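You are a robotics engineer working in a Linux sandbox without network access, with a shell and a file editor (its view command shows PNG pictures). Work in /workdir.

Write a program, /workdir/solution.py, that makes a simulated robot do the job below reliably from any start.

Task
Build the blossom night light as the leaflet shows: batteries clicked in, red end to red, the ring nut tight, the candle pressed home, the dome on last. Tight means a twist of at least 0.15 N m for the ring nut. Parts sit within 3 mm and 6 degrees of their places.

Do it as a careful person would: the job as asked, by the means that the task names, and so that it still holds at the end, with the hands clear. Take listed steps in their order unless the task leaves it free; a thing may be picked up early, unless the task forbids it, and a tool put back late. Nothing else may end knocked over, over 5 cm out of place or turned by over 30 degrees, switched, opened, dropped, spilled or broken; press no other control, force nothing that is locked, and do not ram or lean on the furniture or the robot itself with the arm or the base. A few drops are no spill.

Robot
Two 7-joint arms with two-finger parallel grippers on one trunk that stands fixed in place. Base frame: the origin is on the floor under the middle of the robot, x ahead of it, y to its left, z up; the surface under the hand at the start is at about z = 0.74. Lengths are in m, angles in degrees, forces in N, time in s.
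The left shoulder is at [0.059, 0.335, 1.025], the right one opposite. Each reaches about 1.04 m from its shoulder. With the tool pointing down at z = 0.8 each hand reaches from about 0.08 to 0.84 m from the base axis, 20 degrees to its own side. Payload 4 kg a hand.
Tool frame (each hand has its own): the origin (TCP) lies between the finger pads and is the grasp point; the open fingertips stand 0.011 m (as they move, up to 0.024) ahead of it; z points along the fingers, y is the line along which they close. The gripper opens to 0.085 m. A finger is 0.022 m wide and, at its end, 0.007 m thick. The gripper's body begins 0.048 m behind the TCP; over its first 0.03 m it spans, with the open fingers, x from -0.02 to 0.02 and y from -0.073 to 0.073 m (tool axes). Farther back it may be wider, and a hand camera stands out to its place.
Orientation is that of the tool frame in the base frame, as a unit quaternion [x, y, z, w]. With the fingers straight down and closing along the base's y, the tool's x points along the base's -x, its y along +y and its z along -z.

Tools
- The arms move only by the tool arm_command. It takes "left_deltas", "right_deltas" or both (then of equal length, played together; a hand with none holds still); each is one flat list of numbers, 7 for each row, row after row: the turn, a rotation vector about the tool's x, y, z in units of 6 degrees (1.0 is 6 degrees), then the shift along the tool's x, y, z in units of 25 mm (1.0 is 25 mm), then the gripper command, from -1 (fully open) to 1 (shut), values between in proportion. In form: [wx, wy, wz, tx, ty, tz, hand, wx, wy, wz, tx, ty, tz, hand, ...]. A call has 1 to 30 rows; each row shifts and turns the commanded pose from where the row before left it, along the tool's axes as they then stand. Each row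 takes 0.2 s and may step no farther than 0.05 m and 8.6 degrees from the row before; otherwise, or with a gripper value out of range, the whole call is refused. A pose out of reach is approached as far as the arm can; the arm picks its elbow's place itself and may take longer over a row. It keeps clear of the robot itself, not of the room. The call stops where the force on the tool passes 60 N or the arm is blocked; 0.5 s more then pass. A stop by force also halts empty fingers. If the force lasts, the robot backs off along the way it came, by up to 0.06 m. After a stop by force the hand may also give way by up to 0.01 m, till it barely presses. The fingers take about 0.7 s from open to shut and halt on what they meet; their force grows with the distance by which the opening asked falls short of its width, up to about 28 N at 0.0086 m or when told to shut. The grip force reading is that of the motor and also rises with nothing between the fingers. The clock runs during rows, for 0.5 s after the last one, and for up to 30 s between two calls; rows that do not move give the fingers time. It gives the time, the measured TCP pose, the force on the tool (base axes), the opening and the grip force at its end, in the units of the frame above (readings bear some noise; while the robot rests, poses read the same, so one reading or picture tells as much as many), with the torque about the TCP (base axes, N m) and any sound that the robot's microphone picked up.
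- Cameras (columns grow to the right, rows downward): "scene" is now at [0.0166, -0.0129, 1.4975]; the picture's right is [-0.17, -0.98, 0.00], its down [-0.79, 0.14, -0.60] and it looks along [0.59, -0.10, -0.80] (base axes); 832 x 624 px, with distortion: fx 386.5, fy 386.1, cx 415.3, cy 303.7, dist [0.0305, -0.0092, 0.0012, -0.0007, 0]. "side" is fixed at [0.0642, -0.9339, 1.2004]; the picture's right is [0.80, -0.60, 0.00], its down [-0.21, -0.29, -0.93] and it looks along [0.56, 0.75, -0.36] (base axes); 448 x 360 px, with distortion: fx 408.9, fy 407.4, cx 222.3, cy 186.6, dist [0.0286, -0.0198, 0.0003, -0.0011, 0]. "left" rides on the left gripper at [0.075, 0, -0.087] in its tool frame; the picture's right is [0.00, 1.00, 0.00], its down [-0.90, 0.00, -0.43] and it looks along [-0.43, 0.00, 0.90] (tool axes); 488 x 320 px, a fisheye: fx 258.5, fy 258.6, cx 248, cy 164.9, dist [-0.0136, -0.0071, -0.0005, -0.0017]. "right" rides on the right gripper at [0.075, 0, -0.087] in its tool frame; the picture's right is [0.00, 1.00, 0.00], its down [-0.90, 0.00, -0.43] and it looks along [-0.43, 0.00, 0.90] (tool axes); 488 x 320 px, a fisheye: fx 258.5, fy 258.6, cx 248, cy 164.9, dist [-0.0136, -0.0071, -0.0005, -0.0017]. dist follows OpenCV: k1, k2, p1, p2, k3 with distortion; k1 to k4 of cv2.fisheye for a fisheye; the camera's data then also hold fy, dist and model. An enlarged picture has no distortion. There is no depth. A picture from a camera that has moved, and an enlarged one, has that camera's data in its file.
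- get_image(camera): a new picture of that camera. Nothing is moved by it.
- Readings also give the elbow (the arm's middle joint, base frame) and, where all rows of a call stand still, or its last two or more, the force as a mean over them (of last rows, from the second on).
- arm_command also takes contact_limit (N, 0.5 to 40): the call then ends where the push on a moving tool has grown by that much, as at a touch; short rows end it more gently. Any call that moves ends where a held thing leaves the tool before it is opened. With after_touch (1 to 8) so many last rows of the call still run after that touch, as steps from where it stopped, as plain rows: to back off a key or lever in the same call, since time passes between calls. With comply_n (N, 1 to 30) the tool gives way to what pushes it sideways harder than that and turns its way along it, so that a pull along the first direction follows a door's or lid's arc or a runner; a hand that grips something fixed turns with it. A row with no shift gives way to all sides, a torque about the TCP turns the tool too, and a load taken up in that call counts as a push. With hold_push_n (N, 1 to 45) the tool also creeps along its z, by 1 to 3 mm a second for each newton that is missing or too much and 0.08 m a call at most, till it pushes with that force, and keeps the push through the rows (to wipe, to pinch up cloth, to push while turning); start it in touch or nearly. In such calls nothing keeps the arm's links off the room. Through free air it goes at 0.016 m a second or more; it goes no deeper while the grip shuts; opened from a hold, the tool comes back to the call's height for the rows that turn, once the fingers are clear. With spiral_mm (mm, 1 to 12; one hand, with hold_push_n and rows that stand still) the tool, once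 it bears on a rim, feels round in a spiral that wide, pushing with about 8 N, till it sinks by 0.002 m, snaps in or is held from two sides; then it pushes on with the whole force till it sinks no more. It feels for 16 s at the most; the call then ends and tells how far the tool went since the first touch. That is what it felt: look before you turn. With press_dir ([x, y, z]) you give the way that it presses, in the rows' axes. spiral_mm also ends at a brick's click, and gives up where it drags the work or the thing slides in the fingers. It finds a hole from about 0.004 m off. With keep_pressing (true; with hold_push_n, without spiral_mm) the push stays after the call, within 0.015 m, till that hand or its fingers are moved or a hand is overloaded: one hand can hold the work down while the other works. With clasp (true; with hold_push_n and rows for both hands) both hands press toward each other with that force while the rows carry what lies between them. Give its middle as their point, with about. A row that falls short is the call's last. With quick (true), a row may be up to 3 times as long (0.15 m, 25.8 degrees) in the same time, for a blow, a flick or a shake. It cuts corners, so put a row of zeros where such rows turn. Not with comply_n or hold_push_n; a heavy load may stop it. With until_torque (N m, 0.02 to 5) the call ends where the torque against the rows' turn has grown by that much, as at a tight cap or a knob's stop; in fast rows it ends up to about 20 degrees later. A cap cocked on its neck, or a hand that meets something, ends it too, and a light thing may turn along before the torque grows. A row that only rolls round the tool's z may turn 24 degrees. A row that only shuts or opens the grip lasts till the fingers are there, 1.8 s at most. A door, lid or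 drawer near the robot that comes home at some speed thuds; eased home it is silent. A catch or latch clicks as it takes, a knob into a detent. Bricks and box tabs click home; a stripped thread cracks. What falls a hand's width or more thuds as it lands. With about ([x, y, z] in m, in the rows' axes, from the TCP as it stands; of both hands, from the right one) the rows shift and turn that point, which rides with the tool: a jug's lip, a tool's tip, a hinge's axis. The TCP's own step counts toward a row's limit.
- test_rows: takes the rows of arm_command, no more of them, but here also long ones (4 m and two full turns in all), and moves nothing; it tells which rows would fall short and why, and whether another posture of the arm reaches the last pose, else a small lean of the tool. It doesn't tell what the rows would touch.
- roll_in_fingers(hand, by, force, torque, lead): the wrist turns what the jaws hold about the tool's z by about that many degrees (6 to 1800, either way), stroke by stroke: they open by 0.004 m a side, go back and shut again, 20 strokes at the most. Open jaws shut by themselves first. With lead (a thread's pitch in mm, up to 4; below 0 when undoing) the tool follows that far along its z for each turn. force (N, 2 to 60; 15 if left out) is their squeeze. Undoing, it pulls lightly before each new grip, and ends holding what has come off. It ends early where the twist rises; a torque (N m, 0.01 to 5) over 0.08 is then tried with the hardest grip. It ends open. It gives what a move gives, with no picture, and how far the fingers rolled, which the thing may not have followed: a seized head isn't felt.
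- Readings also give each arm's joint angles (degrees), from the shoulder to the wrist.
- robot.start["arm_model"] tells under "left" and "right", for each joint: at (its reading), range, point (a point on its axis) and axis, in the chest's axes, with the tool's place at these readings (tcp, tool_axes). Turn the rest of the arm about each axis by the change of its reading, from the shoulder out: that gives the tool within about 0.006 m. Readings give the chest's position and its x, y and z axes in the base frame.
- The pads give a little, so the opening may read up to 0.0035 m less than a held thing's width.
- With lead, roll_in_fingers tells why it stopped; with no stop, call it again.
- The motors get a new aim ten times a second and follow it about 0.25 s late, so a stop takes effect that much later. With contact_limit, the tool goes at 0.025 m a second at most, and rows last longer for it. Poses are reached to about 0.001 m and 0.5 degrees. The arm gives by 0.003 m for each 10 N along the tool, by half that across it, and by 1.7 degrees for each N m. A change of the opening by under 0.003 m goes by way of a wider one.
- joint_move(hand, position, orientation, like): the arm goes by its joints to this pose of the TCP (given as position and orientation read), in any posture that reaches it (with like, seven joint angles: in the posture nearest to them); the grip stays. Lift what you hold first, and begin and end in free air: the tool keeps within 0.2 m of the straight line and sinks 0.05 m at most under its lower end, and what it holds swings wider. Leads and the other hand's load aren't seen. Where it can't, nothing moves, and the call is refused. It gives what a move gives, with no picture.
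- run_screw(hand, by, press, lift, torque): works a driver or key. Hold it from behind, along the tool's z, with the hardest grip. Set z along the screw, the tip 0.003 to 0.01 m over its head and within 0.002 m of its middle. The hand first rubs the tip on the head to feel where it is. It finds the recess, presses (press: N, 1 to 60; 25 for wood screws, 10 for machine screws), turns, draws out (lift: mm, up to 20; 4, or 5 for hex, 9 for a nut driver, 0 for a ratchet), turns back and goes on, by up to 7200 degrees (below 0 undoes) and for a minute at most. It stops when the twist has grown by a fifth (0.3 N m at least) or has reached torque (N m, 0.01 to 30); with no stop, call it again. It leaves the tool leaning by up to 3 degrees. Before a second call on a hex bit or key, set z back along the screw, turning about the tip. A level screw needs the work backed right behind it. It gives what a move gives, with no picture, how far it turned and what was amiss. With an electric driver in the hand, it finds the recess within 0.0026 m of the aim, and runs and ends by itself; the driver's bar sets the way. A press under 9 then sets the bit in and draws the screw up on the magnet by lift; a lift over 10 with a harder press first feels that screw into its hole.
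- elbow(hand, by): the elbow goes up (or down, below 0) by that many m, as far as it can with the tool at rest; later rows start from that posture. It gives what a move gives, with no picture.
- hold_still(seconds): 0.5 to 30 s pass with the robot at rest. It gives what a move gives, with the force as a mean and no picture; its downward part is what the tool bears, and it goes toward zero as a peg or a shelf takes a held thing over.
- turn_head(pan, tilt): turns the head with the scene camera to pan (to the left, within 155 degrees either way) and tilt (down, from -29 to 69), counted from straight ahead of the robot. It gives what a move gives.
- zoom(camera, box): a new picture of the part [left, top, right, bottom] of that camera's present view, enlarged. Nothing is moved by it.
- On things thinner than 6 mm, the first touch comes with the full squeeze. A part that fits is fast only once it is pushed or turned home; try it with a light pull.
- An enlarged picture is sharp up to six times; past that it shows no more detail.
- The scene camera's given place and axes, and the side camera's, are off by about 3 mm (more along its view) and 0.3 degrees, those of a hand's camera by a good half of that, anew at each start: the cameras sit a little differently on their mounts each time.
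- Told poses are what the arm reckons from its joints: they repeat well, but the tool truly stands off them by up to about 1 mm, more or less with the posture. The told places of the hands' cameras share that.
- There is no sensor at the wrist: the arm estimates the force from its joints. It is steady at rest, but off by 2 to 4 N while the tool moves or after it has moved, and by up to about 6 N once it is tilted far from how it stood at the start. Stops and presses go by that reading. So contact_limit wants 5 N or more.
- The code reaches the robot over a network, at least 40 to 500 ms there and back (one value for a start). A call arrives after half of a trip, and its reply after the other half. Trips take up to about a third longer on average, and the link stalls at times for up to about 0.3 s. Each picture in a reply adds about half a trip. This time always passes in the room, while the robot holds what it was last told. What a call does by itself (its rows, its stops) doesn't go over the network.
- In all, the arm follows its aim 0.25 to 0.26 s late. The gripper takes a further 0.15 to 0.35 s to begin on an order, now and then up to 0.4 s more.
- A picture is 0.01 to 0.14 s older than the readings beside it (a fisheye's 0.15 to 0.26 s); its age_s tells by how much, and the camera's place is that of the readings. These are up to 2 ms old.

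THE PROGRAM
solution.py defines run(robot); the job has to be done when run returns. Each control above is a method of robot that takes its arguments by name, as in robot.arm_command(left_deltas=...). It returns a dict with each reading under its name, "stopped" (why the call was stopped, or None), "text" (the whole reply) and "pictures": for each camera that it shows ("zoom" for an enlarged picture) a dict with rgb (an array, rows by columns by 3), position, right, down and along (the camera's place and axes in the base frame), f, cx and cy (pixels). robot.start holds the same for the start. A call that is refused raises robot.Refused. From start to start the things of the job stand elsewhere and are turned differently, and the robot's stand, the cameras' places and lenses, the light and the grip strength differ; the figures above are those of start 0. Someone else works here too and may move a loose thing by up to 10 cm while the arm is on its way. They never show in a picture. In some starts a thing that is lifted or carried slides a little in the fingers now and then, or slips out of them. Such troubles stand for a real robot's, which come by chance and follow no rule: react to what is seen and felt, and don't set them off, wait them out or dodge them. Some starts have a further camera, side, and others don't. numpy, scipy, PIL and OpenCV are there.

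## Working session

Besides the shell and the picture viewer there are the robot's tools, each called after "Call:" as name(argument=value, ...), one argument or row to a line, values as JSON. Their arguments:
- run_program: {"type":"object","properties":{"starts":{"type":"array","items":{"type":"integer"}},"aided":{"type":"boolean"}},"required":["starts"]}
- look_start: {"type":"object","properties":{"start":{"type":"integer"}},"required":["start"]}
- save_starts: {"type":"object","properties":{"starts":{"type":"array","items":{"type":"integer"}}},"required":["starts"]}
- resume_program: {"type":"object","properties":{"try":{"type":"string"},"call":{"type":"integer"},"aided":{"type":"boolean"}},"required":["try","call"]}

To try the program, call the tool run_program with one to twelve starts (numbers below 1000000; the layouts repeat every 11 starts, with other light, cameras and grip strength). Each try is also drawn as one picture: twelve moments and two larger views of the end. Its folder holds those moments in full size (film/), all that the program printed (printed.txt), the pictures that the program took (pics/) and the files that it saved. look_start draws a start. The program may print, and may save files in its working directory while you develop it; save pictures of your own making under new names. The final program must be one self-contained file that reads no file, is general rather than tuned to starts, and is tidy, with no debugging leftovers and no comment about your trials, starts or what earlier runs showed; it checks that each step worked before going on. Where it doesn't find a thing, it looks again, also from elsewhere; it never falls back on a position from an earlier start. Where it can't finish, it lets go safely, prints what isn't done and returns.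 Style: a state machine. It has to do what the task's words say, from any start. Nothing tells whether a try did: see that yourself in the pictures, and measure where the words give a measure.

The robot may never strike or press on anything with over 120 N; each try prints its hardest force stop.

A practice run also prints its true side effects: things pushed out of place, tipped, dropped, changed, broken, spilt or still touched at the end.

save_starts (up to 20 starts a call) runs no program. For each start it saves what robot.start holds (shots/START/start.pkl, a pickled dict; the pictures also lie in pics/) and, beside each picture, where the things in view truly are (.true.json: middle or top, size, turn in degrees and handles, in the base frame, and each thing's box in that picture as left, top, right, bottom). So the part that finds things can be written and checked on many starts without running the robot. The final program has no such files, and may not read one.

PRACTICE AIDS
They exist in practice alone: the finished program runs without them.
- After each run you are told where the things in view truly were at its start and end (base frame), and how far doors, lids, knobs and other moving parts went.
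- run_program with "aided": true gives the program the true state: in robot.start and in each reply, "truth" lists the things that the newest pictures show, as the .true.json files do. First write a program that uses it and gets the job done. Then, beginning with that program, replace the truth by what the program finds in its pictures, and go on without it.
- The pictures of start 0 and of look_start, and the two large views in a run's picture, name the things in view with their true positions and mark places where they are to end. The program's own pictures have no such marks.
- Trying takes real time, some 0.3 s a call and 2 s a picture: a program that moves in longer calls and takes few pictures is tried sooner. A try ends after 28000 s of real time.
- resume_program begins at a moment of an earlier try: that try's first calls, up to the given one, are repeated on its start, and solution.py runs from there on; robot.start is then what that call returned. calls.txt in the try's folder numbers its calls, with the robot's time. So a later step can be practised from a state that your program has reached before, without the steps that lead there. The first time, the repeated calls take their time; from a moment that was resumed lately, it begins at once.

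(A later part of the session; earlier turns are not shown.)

```bash
cd /workdir; ls; wc -l src/*; cat build.py
```

```text
build.py
col.py
dev.py
e1.py
e2.py
e3.py
e4.py
e5.py
e6.py
lay.py
lib.py
mont.py
mos.py
pics
runs
shots
solution.py
src
start0
t_b.py
t_col.py
t_plan.py
t_sur.py
v
  107 src/a_geom.py
   81 src/b_shapes.py
  218 src/c_vision.py
  231 src/d_find.py
  117 src/e_room.py
  258 src/f_robot.py
  128 src/g_plan.py
  234 src/h_bench.py
  408 src/i_job.py
 1782 total
import glob,sys
def source(dev=None):
    s=''.join(open(f).read() for f in sorted(glob.glob('/workdir/src/[a-y]_*.py')))
    return s+(open(dev).read() if dev else '')
if __name__=='__main__':
    open('/workdir/solution.py','w').write(source(sys.argv[1] if len(sys.argv)>1 else None))
```

```bash
cd /workdir; cat src/a_geom.py src/b_shapes.py src/c_vision.py
```

```text
"""Builds the blossom night light with a two-armed robot.

The head camera finds the parts, the hand cameras measure each one before it is gripped, while it is held and after
it is let go, and a small planner picks the hand, the grip and, where needed, a stop on the way. Lengths are in
metres and angles in degrees, in the robot's base frame, unless a name says otherwise.
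"""
import enum
import functools
import itertools
from dataclasses import dataclass, field

import cv2
import numpy as np
from scipy import ndimage, optimize
from scipy.spatial.transform import Rotation

# ---------------------------------------------------------------------------------------------------- geometry

MM = 0.001
TABLE = 0.74
X, Y, Z = np.eye(3)


def vec(*values):
    return np.array(values, float)


def norm(v):
    return float(np.linalg.norm(v))


def unit(v):
    return np.asarray(v, float) / max(norm(v), 1e-12)


def flat(v):
    return vec(v[0], v[1], 0)


def level(v, height):
    return vec(v[0], v[1], height)


def wrap(angle, period=360):
    return (angle + period / 2) % period - period / 2


def heading(v):
    return float(np.degrees(np.arctan2(v[1], v[0])))


def toward(angle):
    return vec(np.cos(np.radians(angle)), np.sin(np.radians(angle)), 0)


def between(a, b):
    return float(np.degrees(np.arccos(np.clip(unit(a) @ unit(b), -1, 1))))


def turn(axis, angle):
    return cv2.Rodrigues(unit(axis) * np.radians(angle))[0]


def swing(a, b):
    """The least rotation that takes direction a to direction b."""
    axis = np.cross(a, b)
    return turn(axis if norm(axis) > 1e-9 else X, between(a, b))


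@dataclass
class Pose:
    p: np.ndarray
    R: np.ndarray = field(default_factory=lambda: np.eye(3))

    def __matmul__(self, other):
        return Pose(self.p + self.R @ other.p, self.R @ other.R)

    def __call__(self, points):
        return np.asarray(points, float) @ self.R.T + self.p

    def __add__(self, shift):
        return Pose(self.p + shift, self.R)

    def inverse(self):
        return Pose(-self.R.T @ self.p, self.R.T)

    def turned(self, rotation, pivot=None):
        pivot = self.p if pivot is None else pivot
        return Pose(pivot + rotation @ (self.p - pivot), rotation @ self.R)

    @property
    def axis(self):
        return self.R[:, 2]

    @property
    def yaw(self):
        return heading(self.R[:, 0])

    @property
    def tilt(self):
        return between(self.axis, Z)


def upright(position, yaw=0.0):
    return Pose(np.asarray(position, float), turn(Z, yaw))


# ------------------------------------------------------------------------------------------------------ shapes
# Each thing is drawn as coloured convex pieces in its own frame: the origin under its foot and z along its axis.
# A battery's z runs from its middle to its red end. The base's y points at its red plates.

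RIM_TOP = 30 * MM
POST_TOP = 64 * MM
DECK_TOP = 10 * MM
RACK_TOP = 18 * MM
REST_TOP = 6 * MM
PICK_DEPTH = 10 * MM
SOCKET_FLOOR = 8 * MM
KEY = vec(0, -30, 0) * MM
HOLDERS = [vec(x, 0, 21) * MM for x in (-36, 36)]
LEAF_HOLES = [toward(a) * 54 * MM + Z * DECK_TOP for a in (0, 90, 180, 270)]
BLOSSOM_HOLES = [toward(a) * 50.5 * MM + Z * DECK_TOP for a in (45, 135, 225, 315)]
DECK_HOLES = LEAF_HOLES + BLOSSOM_HOLES
DECK_PATTERN = ['leaf'] * 4 + ['pink', 'yellow', 'pink', 'yellow']
RACK_HOLES = [vec(x, y, 0) * MM + Z * RACK_TOP for x in (-96, -32, 32, 96) for y in (-34, 34)]
HOLES = {'deck': np.array(DECK_HOLES), 'rack': np.array(RACK_HOLES)}


def lathe(*profile, at=(0, 0), sides=20):
    """Points of a round body from (height, radius) pairs in mm."""
    ring = [toward(a) for a in np.arange(sides) * 360 / sides]
    return np.array([d * r + vec(*at, h) for h, r in profile for d in ring]) * MM


def block(xs, ys, zs):
    return np.array(list(itertools.product(xs, ys, zs)), float) * MM


def tube(colour, inner, outer, low, high, sides=12):
    angles = np.arange(sides + 1) * 360 / sides
    return [(colour, np.array([toward(a) * r + Z * h for a in pair for r in (inner, outer) for h in (low, high)]) * MM)
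            for pair in zip(angles, angles[1:])]


def blade(angle, *profile):
    """Points of one leaf from (height, radius, half width) triples in mm."""
    return np.array([turn(Z, angle) @ vec(r, s * w, h) for h, r, w in profile for s in (-1, 1)]) * MM


def pits(holes):
    return [('pit', lathe((0, 2.9), sides=12) + hole) for hole in holes]


def stem(length):
    return [('green', lathe((0, 2.4), (length, 2.4), sides=8)),
            ('green', lathe((7.5, 3.5), (9.5, 6), (13, 6), (15, 3.5), sides=12))]


def blossom(colour):
    return stem(33) + [('green', lathe((32, 2.4), (38.5, 5.5), sides=8)),
                       (colour, lathe((40, 6), (43, 14), (47, 19.8))), (colour, lathe((44, 10), (50.5, 14.5)))]


KNOB = [('walnut', lathe((131, 8), (139, 13), (150, 13), (155, 10)))]
SHAPES = {
    'pink': blossom('pink'),
    'yellow': blossom('gold'),
    'leaf': stem(22) + [('green', blade(a, (21, 1, 2), (26, 6, 7), (30, 11, 6), (35, 17, 0))) for a in (0, 120, 240)]
    + [('green', blade(a, (22, 1, 2), (30, 3.5, 6), (37, 6.5, 5.5), (44, 11, 0))) for a in (60, 180, 300)],
    'battery': [('dark', lathe((-25, 7), (10, 7), sides=12)), ('red', lathe((10, 7), (24, 7), sides=12))],
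    'nut': tube('gold', 9.7, 16, 0, 11),
    'candle': [('cream', lathe((12, 10.5), (62, 10.5))), ('flame', lathe((63, 2.5), (70, 4), (77, 3), (85, 0.5)))],
    'deck': [('lime', lathe((0, 75), (10, 75), sides=48))],
    'deck marks': pits(DECK_HOLES) + [('gold', lathe((10, 5.5), at=(0, -30), sides=12))],
    'rack marks': pits(RACK_HOLES),
    'rim': [('walnut', lathe((28, 90), (30, 90), sides=48))],
    'base': [('red', block((x - 10, x + 10), (27, 29.5), (14, 29))) for x in (-36, 36)]
    + tube('gold', 5, 9, 63.5, 64) + [('gold', lathe((41, 2.5), (42, 2.5), at=(0, -30), sides=8))],
    'post': [('gold', lathe((14, 10), (64, 10))), ('gold', lathe((14, 4), (43, 4), at=(0, -30)))],
    'knob': KNOB,
    'dome': KNOB + tube('gold', 78, 81, 0, 4, sides=24),
    'rack': [('pine', block((-118, 118), (-56, 56), (0, 18)))],
    'rest': [('pine', block((-115, 115), (-37.5, 37.5), (0, 6)))],
    'leaflet': [('paper', vec([0, 210, 5], [0, -210, 5], [185, -210, 265], [185, 210, 265]) * MM)],
}
PICKS = ('leaf', 'pink', 'yellow')


# ------------------------------------------------------------------------------------------------------ vision

# Hue and saturation ranges, in a picture balanced so that the table is grey.
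COLOURS = {
    'pink': (-34, -7, 0.22, 0.8), 'red': (-7, 9, 0.52, 2), 'walnut': (9, 25, 0.24, 0.92), 'pine': (25, 35, 0.26, 0.57),
    'gold': (34, 52, 0.47, 2), 'lime': (66, 125, 0.16, 2), 'green': (70, 125, 0.37, 2), 'cream': (18, 52, 0.1, 0.28),
    'flame': (28, 44, 0.57, 2), 'paper': (-40, 45, 0.045, 0.16),
}


def ramp(value, width):
    return np.clip(value / width + 0.5, 0, 1)


def blur(image, sigma):
    return cv2.GaussianBlur(image, (0, 0), sigma)


class View:
    """A colour-balanced picture without distortion. Its pose has x to the right, y down and z along the view."""

    def __init__(self, rgb, pose, focal, centre):
        self.rgb, self.pose, self.focal, self.centre = rgb, pose, focal, np.asarray(centre, float)
        self.size = rgb.shape[1::-1]
        self.masks = {}
        self.hidden = []

    @property
    def matrix(self):
        return vec([self.focal, 0, self.centre[0]], [0, self.focal, self.centre[1]], [0, 0, 1]) @ self.pose.R.T

    def project(self, points):
        local = (np.asarray(points) - self.pose.p) @ self.pose.R
        return self.focal * local[..., :2] / np.maximum(local[..., 2:], MM) + self.centre

    def ray(self, pixel):
        return unit(self.pose.R @ vec(*(np.asarray(pixel) - self.centre), self.focal))

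    def at_height(self, pixel, height):
        ray = self.ray(pixel)
        return self.pose.p + ray * (height - self.pose.p[2]) / ray[2]

    def shows(self, point, margin=0):
        pixel = self.project(point)
        return bool(np.all(pixel > margin) and np.all(pixel < np.array(self.size) - margin))

    def redrawn(self, rotation, focal, centre, size):
        """The same picture as another camera at the same place would take it; black where nothing is seen."""
        other = View(np.zeros((size[1], size[0], 3), np.float32), Pose(self.pose.p, rotation), focal, centre)
        source = blur(self.rgb, 0.5 * self.focal / focal) if self.focal > 1.3 * focal else self.rgb
        other.hidden = self.hidden
        other.rgb = cv2.warpPerspective(source, other.matrix @ np.linalg.inv(self.matrix), tuple(size))
        return other

    def patch(self, point, radius, pixels):
        """A square view aimed at a point."""
        sight = point - self.pose.p
        return self.redrawn(swing(self.pose.axis, sight) @ self.pose.R, pixels / 2 * norm(sight) / radius,
                            [(pixels - 1) / 2] * 2, (pixels, pixels))

    def overhead(self, middle, half, step):
        """The level plane through a point as a map with x up and y to the left."""
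        size = (int(2 * half[1] / step), int(2 * half[0] / step))
        offset = (middle - self.pose.p) / step
        centre = (np.array(size) - 1) / 2 + vec(offset[1], offset[0])
        return self.redrawn(np.column_stack([-Y, -X, -Z]), -offset[2], centre, size)

    def mask(self, colour):
        """How well each pixel fits a colour, from 0 to 1."""
        if not self.masks:
            hue, saturation, value = cv2.split(cv2.cvtColor(blur(self.rgb, 0.7), cv2.COLOR_RGB2HSV))
            seen = cv2.erode((self.rgb.max(2) > 0).astype(np.float32), np.ones((5, 5)))
            self.masks = {'hue': (hue + 90) % 360 - 90, 'saturation': saturation * value / (value + 0.004),
                          'value': value, 'seen': seen}
        if colour not in self.masks:
            self.masks[colour] = self.classify(colour).astype(np.float32) * self.masks['seen']
        return self.masks[colour]

    def classify(self, colour):
        hue, saturation, value = (self.masks[name] for name in ('hue', 'saturation', 'value'))
        if colour == 'grey':
            return ramp(0.09 - saturation, 0.04) * (1 - self.mask('dark'))
        if colour == 'dark':
            return ramp(0.5 - self.shade(40 * MM), 0.15) * ramp(0.35 - saturation, 0.15)
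        if colour == 'pit':
            return ramp(0.68 - self.shade(9 * MM), 0.25)
        low, high, pale, vivid = COLOURS[colour]
        return ramp(np.minimum(hue - low, high - hue), 3) * ramp(np.minimum(saturation - pale, vivid - saturation),
                                                                  min(0.07, pale))

    def shade(self, width):
        """Each pixel's brightness as a share of that around it, for dark spots up to a width."""
        size = int(width * self.focal * max(-self.pose.axis[2], 0.6) / max(self.pose.p[2] - TABLE - 0.03, 0.08)) | 1
        value = self.masks['value']
        return value / (cv2.morphologyEx(blur(value, 1), cv2.MORPH_CLOSE, np.ones((size, size))) + 1e-3)

    def blobs(self, colour, least, most, skip=None):
        """Pixel centres of the patches of a colour whose area on the table is in a range (mm²), largest first."""
        mask = (self.mask(colour) > 0.5) & ~self.outline(self.hidden)
        mask = cv2.morphologyEx((mask if skip is None else mask & ~skip).astype(np.uint8), cv2.MORPH_CLOSE,
                                np.ones((3, 3)))
        _, _, stats, centres = cv2.connectedComponentsWithStats(mask)
        areas = stats[1:, cv2.CC_STAT_AREA] * ((self.pose.p[2] - TABLE) / self.focal / MM) ** 2
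        return [centres[i + 1] for i in np.argsort(-areas) if least <= areas[i] <= most]

    def outline(self, pieces, grow=0):
        """The pixels covered by convex pieces, each given as points in the room."""
        canvas = np.zeros(self.size[::-1], np.uint8)
        for points in pieces:
            cv2.fillConvexPoly(canvas, cv2.convexHull(self.project(points).round().astype(np.int32)), 1)
        return cv2.dilate(canvas, np.ones((2 * grow + 1,) * 2)) > 0


def pieces_of(kind, pose):
    return [pose(points) for _, points in SHAPES[kind]]


def hull_of(kind, pose):
    """The pieces of a thing, made a little larger."""
    return [np.vstack([piece + d * 2 * MM for d in (X, -X, Y, -Y)]) for piece in pieces_of(kind, pose)]


def stitched(views):
    """One overhead map of the table from several views out of the same place."""
    maps = [view.overhead(vec(0.63, -0.05, TABLE), (0.45, 0.68), MM) for view in views]
    for other in maps[1:]:
        seen = cv2.erode((other.rgb.max(2) > 0).astype(np.uint8), np.ones((5, 5))) > 0
        maps[0].rgb[seen] = other.rgb[seen]
    return maps[0]


def filled(mask, gap):
    """A soft mask with its narrow gaps and its holes closed."""
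    disc = cv2.getStructuringElement(cv2.MORPH_ELLIPSE, (gap, gap))
    solid = ndimage.binary_fill_holes(cv2.morphologyEx((mask > 0.5).astype(np.uint8), cv2.MORPH_CLOSE, disc))
    return np.maximum(mask, cv2.erode(solid.astype(np.float32), np.ones((3, 3))))


class Match:
    """Compares the drawing of a thing with the colours in one view."""

    def __init__(self, kind, view, pose, margin=12 * MM, pixels=96, hidden=()):
        self.pieces = SHAPES[kind]
        self.colours = sorted({colour for colour, _ in self.pieces})
        self.points = np.vstack([points for _, points in self.pieces])
        self.ends = np.cumsum([0] + [len(points) for _, points in self.pieces])
        self.middles = np.array([points.mean(0) for _, points in self.pieces])
        middle = (self.points.min(0) + self.points.max(0)) / 2
        radius = np.linalg.norm(self.points - middle, axis=1).max() + margin
        self.view = view.patch(pose(middle), radius, 2 * pixels)
        self.step = radius / pixels * 2
        self.kind, self.pixels = kind, pixels
        masks = [self.view.mask(colour) for colour in self.colours]
        if kind not in ('nut', 'dome', 'base'):
            masks = [mask if colour in ('green', 'pit') else filled(mask, 7) for colour, mask in zip(self.colours, masks)]
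        self.seen = self.shrink(self.view.mask('seen') * ~self.view.outline([*hidden, *view.hidden], 2))
        self.observed = self.shrink(np.dstack(masks)) * self.seen

    def shrink(self, image):
        small = cv2.resize(image.astype(np.float32), (self.pixels,) * 2, interpolation=cv2.INTER_AREA)
        return small.reshape(self.pixels, self.pixels, -1)

    def draw(self, pose):
        corners = (self.view.project(pose(self.points)) * 16).round().clip(-1e6, 1e6).astype(np.int32)
        canvas = np.zeros((2 * self.pixels, 2 * self.pixels, len(self.colours)), np.uint8)
        for i in np.argsort(-np.linalg.norm(pose(self.middles) - self.view.pose.p, axis=1)):
            paint = [255 * (colour == self.pieces[i][0]) for colour in self.colours]
            cv2.fillConvexPoly(canvas, cv2.convexHull(corners[self.ends[i]:self.ends[i + 1]]), paint, cv2.LINE_8, 4)
        return self.shrink(canvas) / 255 * self.seen

    def misfit(self, pose, sigma):
        return blur(self.draw(pose) - self.observed, sigma).ravel()

    def score(self, pose):
        """1 where the drawing covers its colours and nothing else, 0 where it is beside them."""
        drawn = self.draw(pose)
        near = cv2.dilate(drawn.max(2), np.ones((7, 7)))[..., None]
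        return float(np.minimum(drawn, self.observed).sum() / (np.maximum(drawn, self.observed * near).sum() + 1))


def shifts(*directions):
    """Freedoms of a fit: shifts, each as long as it is uncertain."""
    return [(np.asarray(d, float), np.zeros(3)) for d in directions]


def turns(*axes):
    """Freedoms of a fit: turns about axes, each as long (degrees) as it is uncertain."""
    return [(np.zeros(3), np.radians(a)) for a in axes]


def fit(matches, pose, freedoms, pivot=None, sigmas=(4, 4, 2, 2, 1, 1, 1)):
    """Moves a pose within its freedoms until its drawing lies on the pictures. Returns the pose and its score."""
    moves, spins = (np.array(part) for part in zip(*freedoms))
    pivot = pose.p if pivot is None else pivot
    lever = np.linalg.norm(pose(matches[0].points) - pivot, axis=1).max()
    probes = matches[0].step / (np.linalg.norm(moves, axis=1) + lever * np.linalg.norm(spins, axis=1))

    def moved(amounts):
        return pose.turned(cv2.Rodrigues(amounts @ spins)[0], pivot) + amounts @ moves

    def misfit(amounts, sigma):
        return np.concatenate([match.misfit(moved(amounts), sigma) for match in matches] + [0.7 * amounts])

    amounts = np.zeros(len(freedoms))
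    for sigma in sigmas:
        error = misfit(amounts, sigma)
        slopes = np.array([(misfit(amounts + probe, sigma) - misfit(amounts - probe, sigma)) / (2 * probe.sum())
                           for probe in np.diag(probes * max(0.6, sigma / 2))])
        step = -np.linalg.solve(slopes @ slopes.T, slopes @ error)
        amounts = min((amounts + k * step for k in (0, 0.5, 1, 1.7)), key=lambda a: norm(misfit(a, sigma)))
    return moved(amounts), float(np.mean([match.score(moved(amounts)) for match in matches]))


def sliding(reach=20 * MM, yaw=0):
    """Freedoms of a thing that stays on its support."""
    return shifts(X * reach, Y * reach) + (turns(Z * yaw) if yaw else [])
```

```bash
cd /workdir; cat src/d_find.py src/e_room.py
```

```text
# ---------------------------------------------------------------------------------------------- finding things

@dataclass(eq=False)
class Thing:
    kind: str
    pose: Pose
    score: float = 1.0

    @property
    def lying(self):
        return self.pose.tilt > 30

    @property
    def middle(self):
        return self.pose(Z * MARKS[self.kind].height) if self.kind in MARKS else self.pose.p


@dataclass
class Mark:
    """The patch of colour that gives a loose part away, and how the part lies when it is on its side."""
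    colour: str
    least: float
    height: float
    lean: float = 0.0


MARKS = {
    'pink': Mark('pink', 150, 46 * MM, 70), 'yellow': Mark('gold', 150, 46 * MM, 70),
    'nut': Mark('gold', 150, 6 * MM), 'battery': Mark('red', 50, 17 * MM, 90),
    'leaf': Mark('green', 150, 28 * MM, 74), 'candle': Mark('flame', 25, 72 * MM, 90),
}
WANTED = {'pink': 2, 'yellow': 2, 'nut': 1, 'battery': 2, 'leaf': 4, 'candle': 1}


def support_height(point, fixtures):
    """Height of the surface under a point."""
    for kind, half, top in (('rack', (118, 56), RACK_TOP), ('rest', (115, 37.5), REST_TOP)):
        if kind in fixtures and np.all(np.abs(fixtures[kind].inverse()(point)[:2]) < vec(*half) * MM):
            return TABLE + top
    if 'deck' in fixtures and norm(flat(point - fixtures['deck'].p)) < 75 * MM:
        return fixtures['deck'].p[2] + DECK_TOP
    if 'base' in fixtures and norm(flat(point - fixtures['base'].p)) < 90 * MM:
        return TABLE + (RIM_TOP if norm(flat(point - fixtures['base'].p)) > 61 * MM else 14 * MM)
    return TABLE


def guesses(kind, view, pixel, fixtures):
    """Poses in which a loose part would show its mark at a pixel."""
    mark = MARKS[kind]
    points = np.vstack([points for _, points in SHAPES[kind]])
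    spins = (0, 30, 60, 90) if kind == 'leaf' else (0,)
    rotations = [] if kind == 'battery' else [turn(Z, spin) for spin in spins]
    if mark.lean:
        rotations += [turn(Z, a) @ turn(Y, mark.lean) @ turn(Z, spin) for a in range(0, 360, 20) for spin in spins[::2]]
    floors = {support_height(view.at_height(pixel, TABLE + h * MM), fixtures) for h in range(0, 100, 8)}
    for rotation, floor in itertools.product(rotations, floors):
        height = floor - (points @ rotation.T)[:, 2].min()
        if rotation[2, 2] > 0.99 and kind == 'candle':
            height = TABLE + SOCKET_FLOOR
        elif rotation[2, 2] > 0.99 and kind in PICKS and floor >= TABLE + RACK_TOP:
            height -= PICK_DEPTH
        centre = rotation @ Z * mark.height
        place = view.at_height(pixel, height + centre[2]) - centre
        if len(floors) == 1 or any(support_height(place + d * 8 * MM, fixtures) == floor for d in (X, -X, Y, -Y)):
            yield Pose(place, rotation)


def resting_freedoms(kind, pose):
    if pose.tilt > 30:
        return sliding(yaw=30) + (turns(pose.axis * 60) if kind == 'leaf' else [])
    return sliding(yaw=60 if kind == 'leaf' else 0)


def identify(kind, views, overhead, pixel, fixtures):
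    """The best reading of the patch of colour at a pixel of an overhead map as a part of this kind."""
    poses = list(guesses(kind, overhead, pixel, fixtures))
    if not poses:
        return Thing(kind, Pose(np.zeros(3)), 0)
    wide = [Match(kind, view, poses[0], margin=45 * MM) for view in views]
    poses.sort(key=lambda pose: -sum(match.score(pose) for match in wide))
    found = []
    for pose in [pose for pose in poses if pose.tilt < 30][:2] + [pose for pose in poses if pose.tilt > 30][:2]:
        matches = [Match(kind, view, pose, pixels=64) for view in views]
        freedoms = resting_freedoms(kind, pose) + (shifts(Z * 4 * MM) if len(views) > 1 else [])
        found.append(Thing(kind, *fit(matches, pose, freedoms, pose(Z * MARKS[kind].height), (3, 2, 1, 1))))
        if found[-1].score > 0.8:
            break
    return max(found, key=lambda thing: thing.score - 0.05 * thing.lying)


def find_loose(view, fixtures, table, known=()):
    """The loose parts in an overhead map, besides the known things."""
    found = []
    skip = view.outline([piece for thing in known for piece in pieces_of(thing.kind, thing.pose)], 3) | ~table
    for kinds in (('pink',), ('candle',), ('yellow', 'nut'), ('battery',), ('leaf',)):
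        mark = MARKS[kinds[0]]
        for _ in range(2):
            fresh = []
            for pixel in view.blobs(mark.colour, mark.least, 6000, skip):
                thing = max((identify(kind, [view], view, pixel, fixtures) for kind in kinds), key=lambda t: t.score)
                if thing.score > 0.42 and is_free_standing(thing, fixtures) and all(
                        norm(thing.middle - other.middle) > 12 * MM for other in found + fresh):
                    fresh.append(thing)
            found += fresh
            skip |= view.outline([piece for thing in fresh for piece in pieces_of(thing.kind, thing.pose)], 3)
            if not fresh:
                break
    return sorted(found, key=lambda thing: -thing.score)


def measure_loose(thing, views, fixtures):
    """A part's pose from close views of where it was last seen, or None."""
    mark = MARKS[thing.kind]
    overhead = views[-1].overhead(thing.middle, (0.06, 0.06), 0.4 * MM)
    pixels = sorted(overhead.blobs(mark.colour, mark.least, 9000), key=lambda p: norm(p - np.array(overhead.size) / 2))
    found = [identify(thing.kind, views, overhead, pixel, fixtures) for pixel in pixels[:3]]
    found = [t for t in found if t.score > 0.4 and is_free_standing(t, fixtures)]
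    if not found:
        return None
    best = max(found, key=lambda t: t.score - 6 * norm(t.middle - thing.middle))
    freedoms = resting_freedoms(best.kind, best.pose) + shifts(Z * (6 if best.lying else 2) * MM)
    if best.lying:
        freedoms += turns(unit(np.cross(Z, best.pose.axis)) * 8)
    matches = [Match(best.kind, view, best.pose, 8 * MM, 128) for view in views]
    return Thing(best.kind, *fit(matches, best.pose, freedoms, best.middle, (3, 2, 1, 1, 1)))


def is_free_standing(thing, fixtures):
    """False for what is only printed on the leaflet or is a fitting of the base."""
    if 'leaflet' in fixtures:
        x, y, _ = fixtures['leaflet'].inverse()(thing.pose.p)
        if x > 8 * MM and abs(y) < 210 * MM:
            return False
    return True


def table_area(view):
    """The pixels of an overhead map that show the table and what stands on it."""
    grey = cv2.morphologyEx((view.mask('grey') > 0.5).astype(np.uint8), cv2.MORPH_OPEN, np.ones((9, 9)))
    contours, _ = cv2.findContours(grey, cv2.RETR_EXTERNAL, cv2.CHAIN_APPROX_SIMPLE)
    area = np.zeros_like(grey)
    cv2.fillConvexPoly(area, cv2.convexHull(max(contours, key=cv2.contourArea)), 1)
    return area > 0


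def find_leaflet(view, table):
    paper = cv2.morphologyEx((blur(view.mask('paper'), 2) > 0.6).astype(np.uint8) * table, cv2.MORPH_OPEN,
                             np.ones((13, 13)))
    contours, _ = cv2.findContours(paper, cv2.RETR_EXTERNAL, cv2.CHAIN_APPROX_NONE)
    if not contours or cv2.contourArea(cv2.convexHull(max(contours, key=cv2.contourArea))) < 20000:
        return None
    edge = np.array([view.at_height(pixel, TABLE) for pixel in max(contours, key=cv2.contourArea)[::5, 0]])
    front = edge[edge[:, 0] < edge[:, 0].min() + 50 * MM]
    pose = upright(vec(np.median(front[:, 0]), (front[:, 1].min() + front[:, 1].max()) / 2, TABLE))
    return fit([Match('leaflet', view, pose, pixels=200)], pose, sliding(50 * MM, 20))[0]


def find_boards(view, table):
    boards = {}
    for pixel in view.blobs('pine', 8000, 60000, ~table):
        _, labels = cv2.connectedComponents((view.mask('pine') > 0.5).astype(np.uint8))
        rows, columns = np.nonzero(labels)
        label = labels[rows, columns][np.argmin(np.hypot(columns - pixel[0], rows - pixel[1]))]
        corners = cv2.boxPoints(cv2.minAreaRect(np.argwhere(labels == label)[:, ::-1].astype(np.float32)))
        corners = np.array([view.at_height(corner, TABLE + REST_TOP) for corner in corners])
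        short, long = sorted((corners[1] - corners[0], corners[2] - corners[1]), key=norm)
        kind = 'rack' if norm(short) > 100 * MM else 'rest'
        pose = upright(level(corners.mean(0), TABLE), wrap(heading(long) - 90, 180) + 90)
        pose, score = fit([Match(kind, view, pose, 20 * MM, 128)], pose, sliding(yaw=10))
        if score > 0.6:
            boards.setdefault(kind, pose)
    return boards


def find_disc(kind, colour, view, table, height, least=0.55):
    """The base's rim or the deck, with its foot at a height."""
    for pixel in view.blobs(colour, 6000, 60000, ~table):
        pose = upright(level(view.at_height(pixel, height + SHAPES[kind][0][1][:, 2].max()), height))
        pose, score = fit([Match(kind, view, pose, 25 * MM, 128)], pose, sliding(30 * MM))
        if score > least:
            return pose
    return None


def find_deck(view, table):
    pose = find_disc('deck', 'lime', view, table, TABLE)
    return pose and read_marks('deck', [view], pose, 180)[0]


def read_marks(kind, views, pose, spread, hidden=()):
    """The pose of the open base, the deck or the rack from its small marks, given its middle and its yaw within a
    spread. Returns the pose and the fit's score."""
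    marks = kind if kind == 'base' else kind + ' marks'
    matches = [Match(marks, view, pose, 15 * MM, 200, hidden) for view in views]
    starts = [pose.turned(turn(Z, a)) for a in np.arange(-spread, spread + 1, 5)]
    pose = min(starts, key=lambda start: sum(norm(match.misfit(start, 3)) for match in matches))
    if kind == 'deck':
        matches += [Match(kind, view, pose, 15 * MM, 200, hidden) for view in views]
    return fit(matches, pose, sliding(yaw=20), sigmas=(5, 3, 2, 1, 1))


def hole_pixels(view, holes):
    """Which of the holes show as clean dark spots near where they are expected, and the pixels of their middles."""
    found = {}
    for i, hole in enumerate(holes):
        if view.shows(hole, 12):
            spot = view.overhead(hole, (9 * MM, 9 * MM), 0.2 * MM)
            value = blur(spot.rgb.max(2), 1)
            rim = np.median(np.concatenate([value[0], value[-1], value[:, 0], value[:, -1]]))
            count, _, stats, centres = cv2.connectedComponentsWithStats((value < 0.68 * rim).astype(np.uint8))
            round_ones = [k for k in range(1, count) if 22 <= stats[k, 2:4].min() and stats[k, 2:4].max() <= 35
                          and stats[k, 4] > 0.68 * stats[k, 2] * stats[k, 3]]
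            if len(round_ones) == 1 and not spot.outline(view.hidden).any():
                found[i] = view.project(spot.at_height(centres[round_ones[0]], hole[2]))
    return list(found), np.array(list(found.values())).reshape(-1, 2)


def find_dome(view, table):
    found = []
    for pixel in view.blobs('walnut', 400, 4000):
        pose = upright(level(view.at_height(pixel, TABLE + 143 * MM), TABLE))
        if table[tuple(np.clip(view.project(pose.p).astype(int), 0, np.array(view.size) - 1)[::-1])]:
            pose, score = fit([Match('dome', view, pose, pixels=200)], pose, sliding())
            ring = view.project(pose(lathe((2, 80), sides=60))).astype(np.float32)
            tinted = cv2.dilate(view.mask('gold') + view.mask('cream') + view.mask('pine'), np.ones((7, 7)))
            share = np.mean(cv2.remap(tinted * (view.mask('grey') + blur(view.mask('grey'), 12) > 0.4), ring[:, :1], ring[:, 1:], cv2.INTER_LINEAR) > 0.5)
            found.append((share + score, pose))
    score, pose = max(found, key=lambda entry: entry[0], default=(0, None))
    return pose if score > 0.6 else None


# --------------------------------------------------------------------------------------------------- clearance

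FINGER_WIDTH = 22 * MM
CAMERA = vec(0.075, 0, -0.087)


def tip(opening):
    """How far the fingertips stand ahead of the tool's origin."""
    return 0.0243 - 0.0571 + np.sqrt(0.0571 ** 2 - max(0.0, opening / 2 - 0.006) ** 2)


def tool_rotation(facing, pitch=0.0):
    """Fingers down with the camera on the side of a heading; a positive pitch tips them away from that side."""
    return turn(Z, facing) @ np.diag([1.0, -1.0, -1.0]) @ turn(Y, -pitch)


def finger_sections(opening):
    """Cross-sections (half width, inner y, outer y, z) of one finger and its links from the tip back."""
    pad, end = opening / 2, tip(opening)
    knuckle = -0.063 - 0.28 * opening
    return [(0.011, pad, pad + 0.0075, end), (0.011, pad, pad + 0.013, end - 0.036),
            (0.0135, pad, pad + 0.027, end - 0.0445), (0.0135, pad, pad + 0.0315, end - 0.051),
            (0.0135, 0.02, 0.061 + 0.12 * opening, knuckle)]


def finger_pieces(opening):
    """Convex pieces, in the tool frame, of what the hand hides from its own camera."""
    sections = [[vec(sx * half, y, z) for sx in (-1, 1) for y in (inner, outer)]
                for half, inner, outer, z in finger_sections(opening)]
    link = [vec(x, y, z) for x in (-0.02, 0.02) for y, z in (
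        (opening / 2, tip(opening) - 0.04), (opening / 2 + 0.015, tip(opening) - 0.04), (0.007, -0.07), (0.02, -0.07))]
    pieces = [np.array(a + b) for a, b in zip(sections, sections[1:])] + [np.array(link)]
    return [piece * vec(1, side, 1) for piece in pieces for side in (-1, 1)]


@functools.lru_cache(maxsize=None)
def outside(opening):
    """Points on the outside of the hand and the wrist in the tool frame."""
    points = []
    sections = np.array(finger_sections(opening))
    for a, b in zip(sections, sections[1:]):
        for half, inner, outer, z in np.linspace(a, b, 5):
            points += [(x, y, z) for x in np.linspace(-half, half, 4) for y in (inner, (inner + outer) / 2, outer)]
    for y, z in np.linspace((opening / 2 + 0.008, tip(opening) - 0.04), (0.013, -0.075), 5):
        points += [(x, y + dy, z) for x in (-0.02, 0.02) for dy in (-0.006, 0.006)]
    points = np.vstack([points, np.array(points) * vec(1, -1, 1)])
    body = lathe((-62, 20), (-78, 34), (-100, 39), (-125, 39), *[(-z, 47) for z in range(150, 380, 30)])
    boxes = [block((56, 75, 94), (-15, 0, 15), (-106, -87, -68)), block((-62, -45), (-20, 0, 20), (-150, -110)),
             block((55, 85), (-50, -17, 17, 50), (-200, -160))]
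    return np.vstack([points, body, *boxes])


class Room:
    """What stands on the table, as upright rings and boxes, and how far points are from it."""

    def __init__(self, things):
        self.rings, self.boxes = [], []
        for thing in things:
            self.add(thing.kind, thing.pose)
        self.rings = np.array(self.rings).reshape(-1, 5)

    def ring(self, point, outer, top, inner=-1000):
        self.rings.append([point[0], point[1], inner * MM, outer * MM, point[2] + top * MM])

    def add(self, kind, pose):
        boxes = {'rack': ((0, 0, 18), (118, 56), 0), 'rest': ((0, 0, 9), (40, 24), 0),
                 'leaflet': ((95, 0, 140), (100, 215), 1.4)}
        if kind in boxes:
            middle, half, slope = boxes[kind]
            self.boxes.append((Pose(pose(vec(*middle) * MM), pose.R).inverse(), vec(*half) * MM, slope))
        if kind == 'rest':
            self.boxes.append(((pose + Z * REST_TOP).inverse(), vec(115, 37.5) * MM, 0))
        elif kind == 'base':
            self.ring(pose.p, 90, 30, inner=61)
            self.ring(pose.p, 9, 64)
            self.ring(pose(KEY), 3, 43)
        elif kind == 'dome':
            for outer, top in ((81, 85), (72, 112), (50, 131), (14, 155)):
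                self.ring(pose.p, outer, top)
        elif kind == 'deck':
            self.ring(pose.p, 75, 10)
            self.ring(pose.p, 16, 22)
        elif kind == 'nut':
            self.ring(pose.p, 16, 11)
        elif kind in BEADS:
            for height, radius in BEADS[kind]:
                self.ring(pose(Z * height * MM), radius, radius * np.sin(np.radians(pose.tilt)))

    def clearance(self, points):
        """The least distance from the points to anything that stands on the table; negative inside."""
        least = 0.1
        low, high = points.min(0), points.max(0)
        for x, y, inner, outer, top in self.rings:
            if low[2] - top < least and max(low[0] - x, x - high[0], low[1] - y, y - high[1]) - outer < least:
                radius = np.hypot(points[:, 0] - x, points[:, 1] - y)
                least = min(least, gap(np.maximum(radius - outer, inner - radius), points[:, 2] - top))
        for inverse, half, slope in self.boxes:
            local = inverse(points)
            beside = np.maximum(np.abs(local[:, 0]) - half[0], np.abs(local[:, 1]) - half[1])
            least = min(least, gap(beside, (local[:, 2] - slope * local[:, 0]) / np.hypot(1, slope)))
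        return least


def gap(beside, above):
    return float(np.where((beside > 0) & (above > 0), np.hypot(beside, above), np.maximum(beside, above)).min())


# Slender parts as (height, radius) pairs in mm along their axes.
BEADS = {
    'leaf': ((3, 4), (13, 6), (24, 6), (34, 11), (44, 15.5)),
    'pink': ((3, 4), (13, 6), (24, 4), (36, 8), (50, 20.5)),
    'yellow': ((3, 4), (13, 6), (24, 4), (36, 8), (50, 20.5)),
    'battery': ((-19, 8), (-6, 8), (6, 8), (19, 8)),
    'candle': ((6, 6), (20, 11), (34, 11), (48, 11), (62, 11), (74, 5), (85, 5)),
}
```

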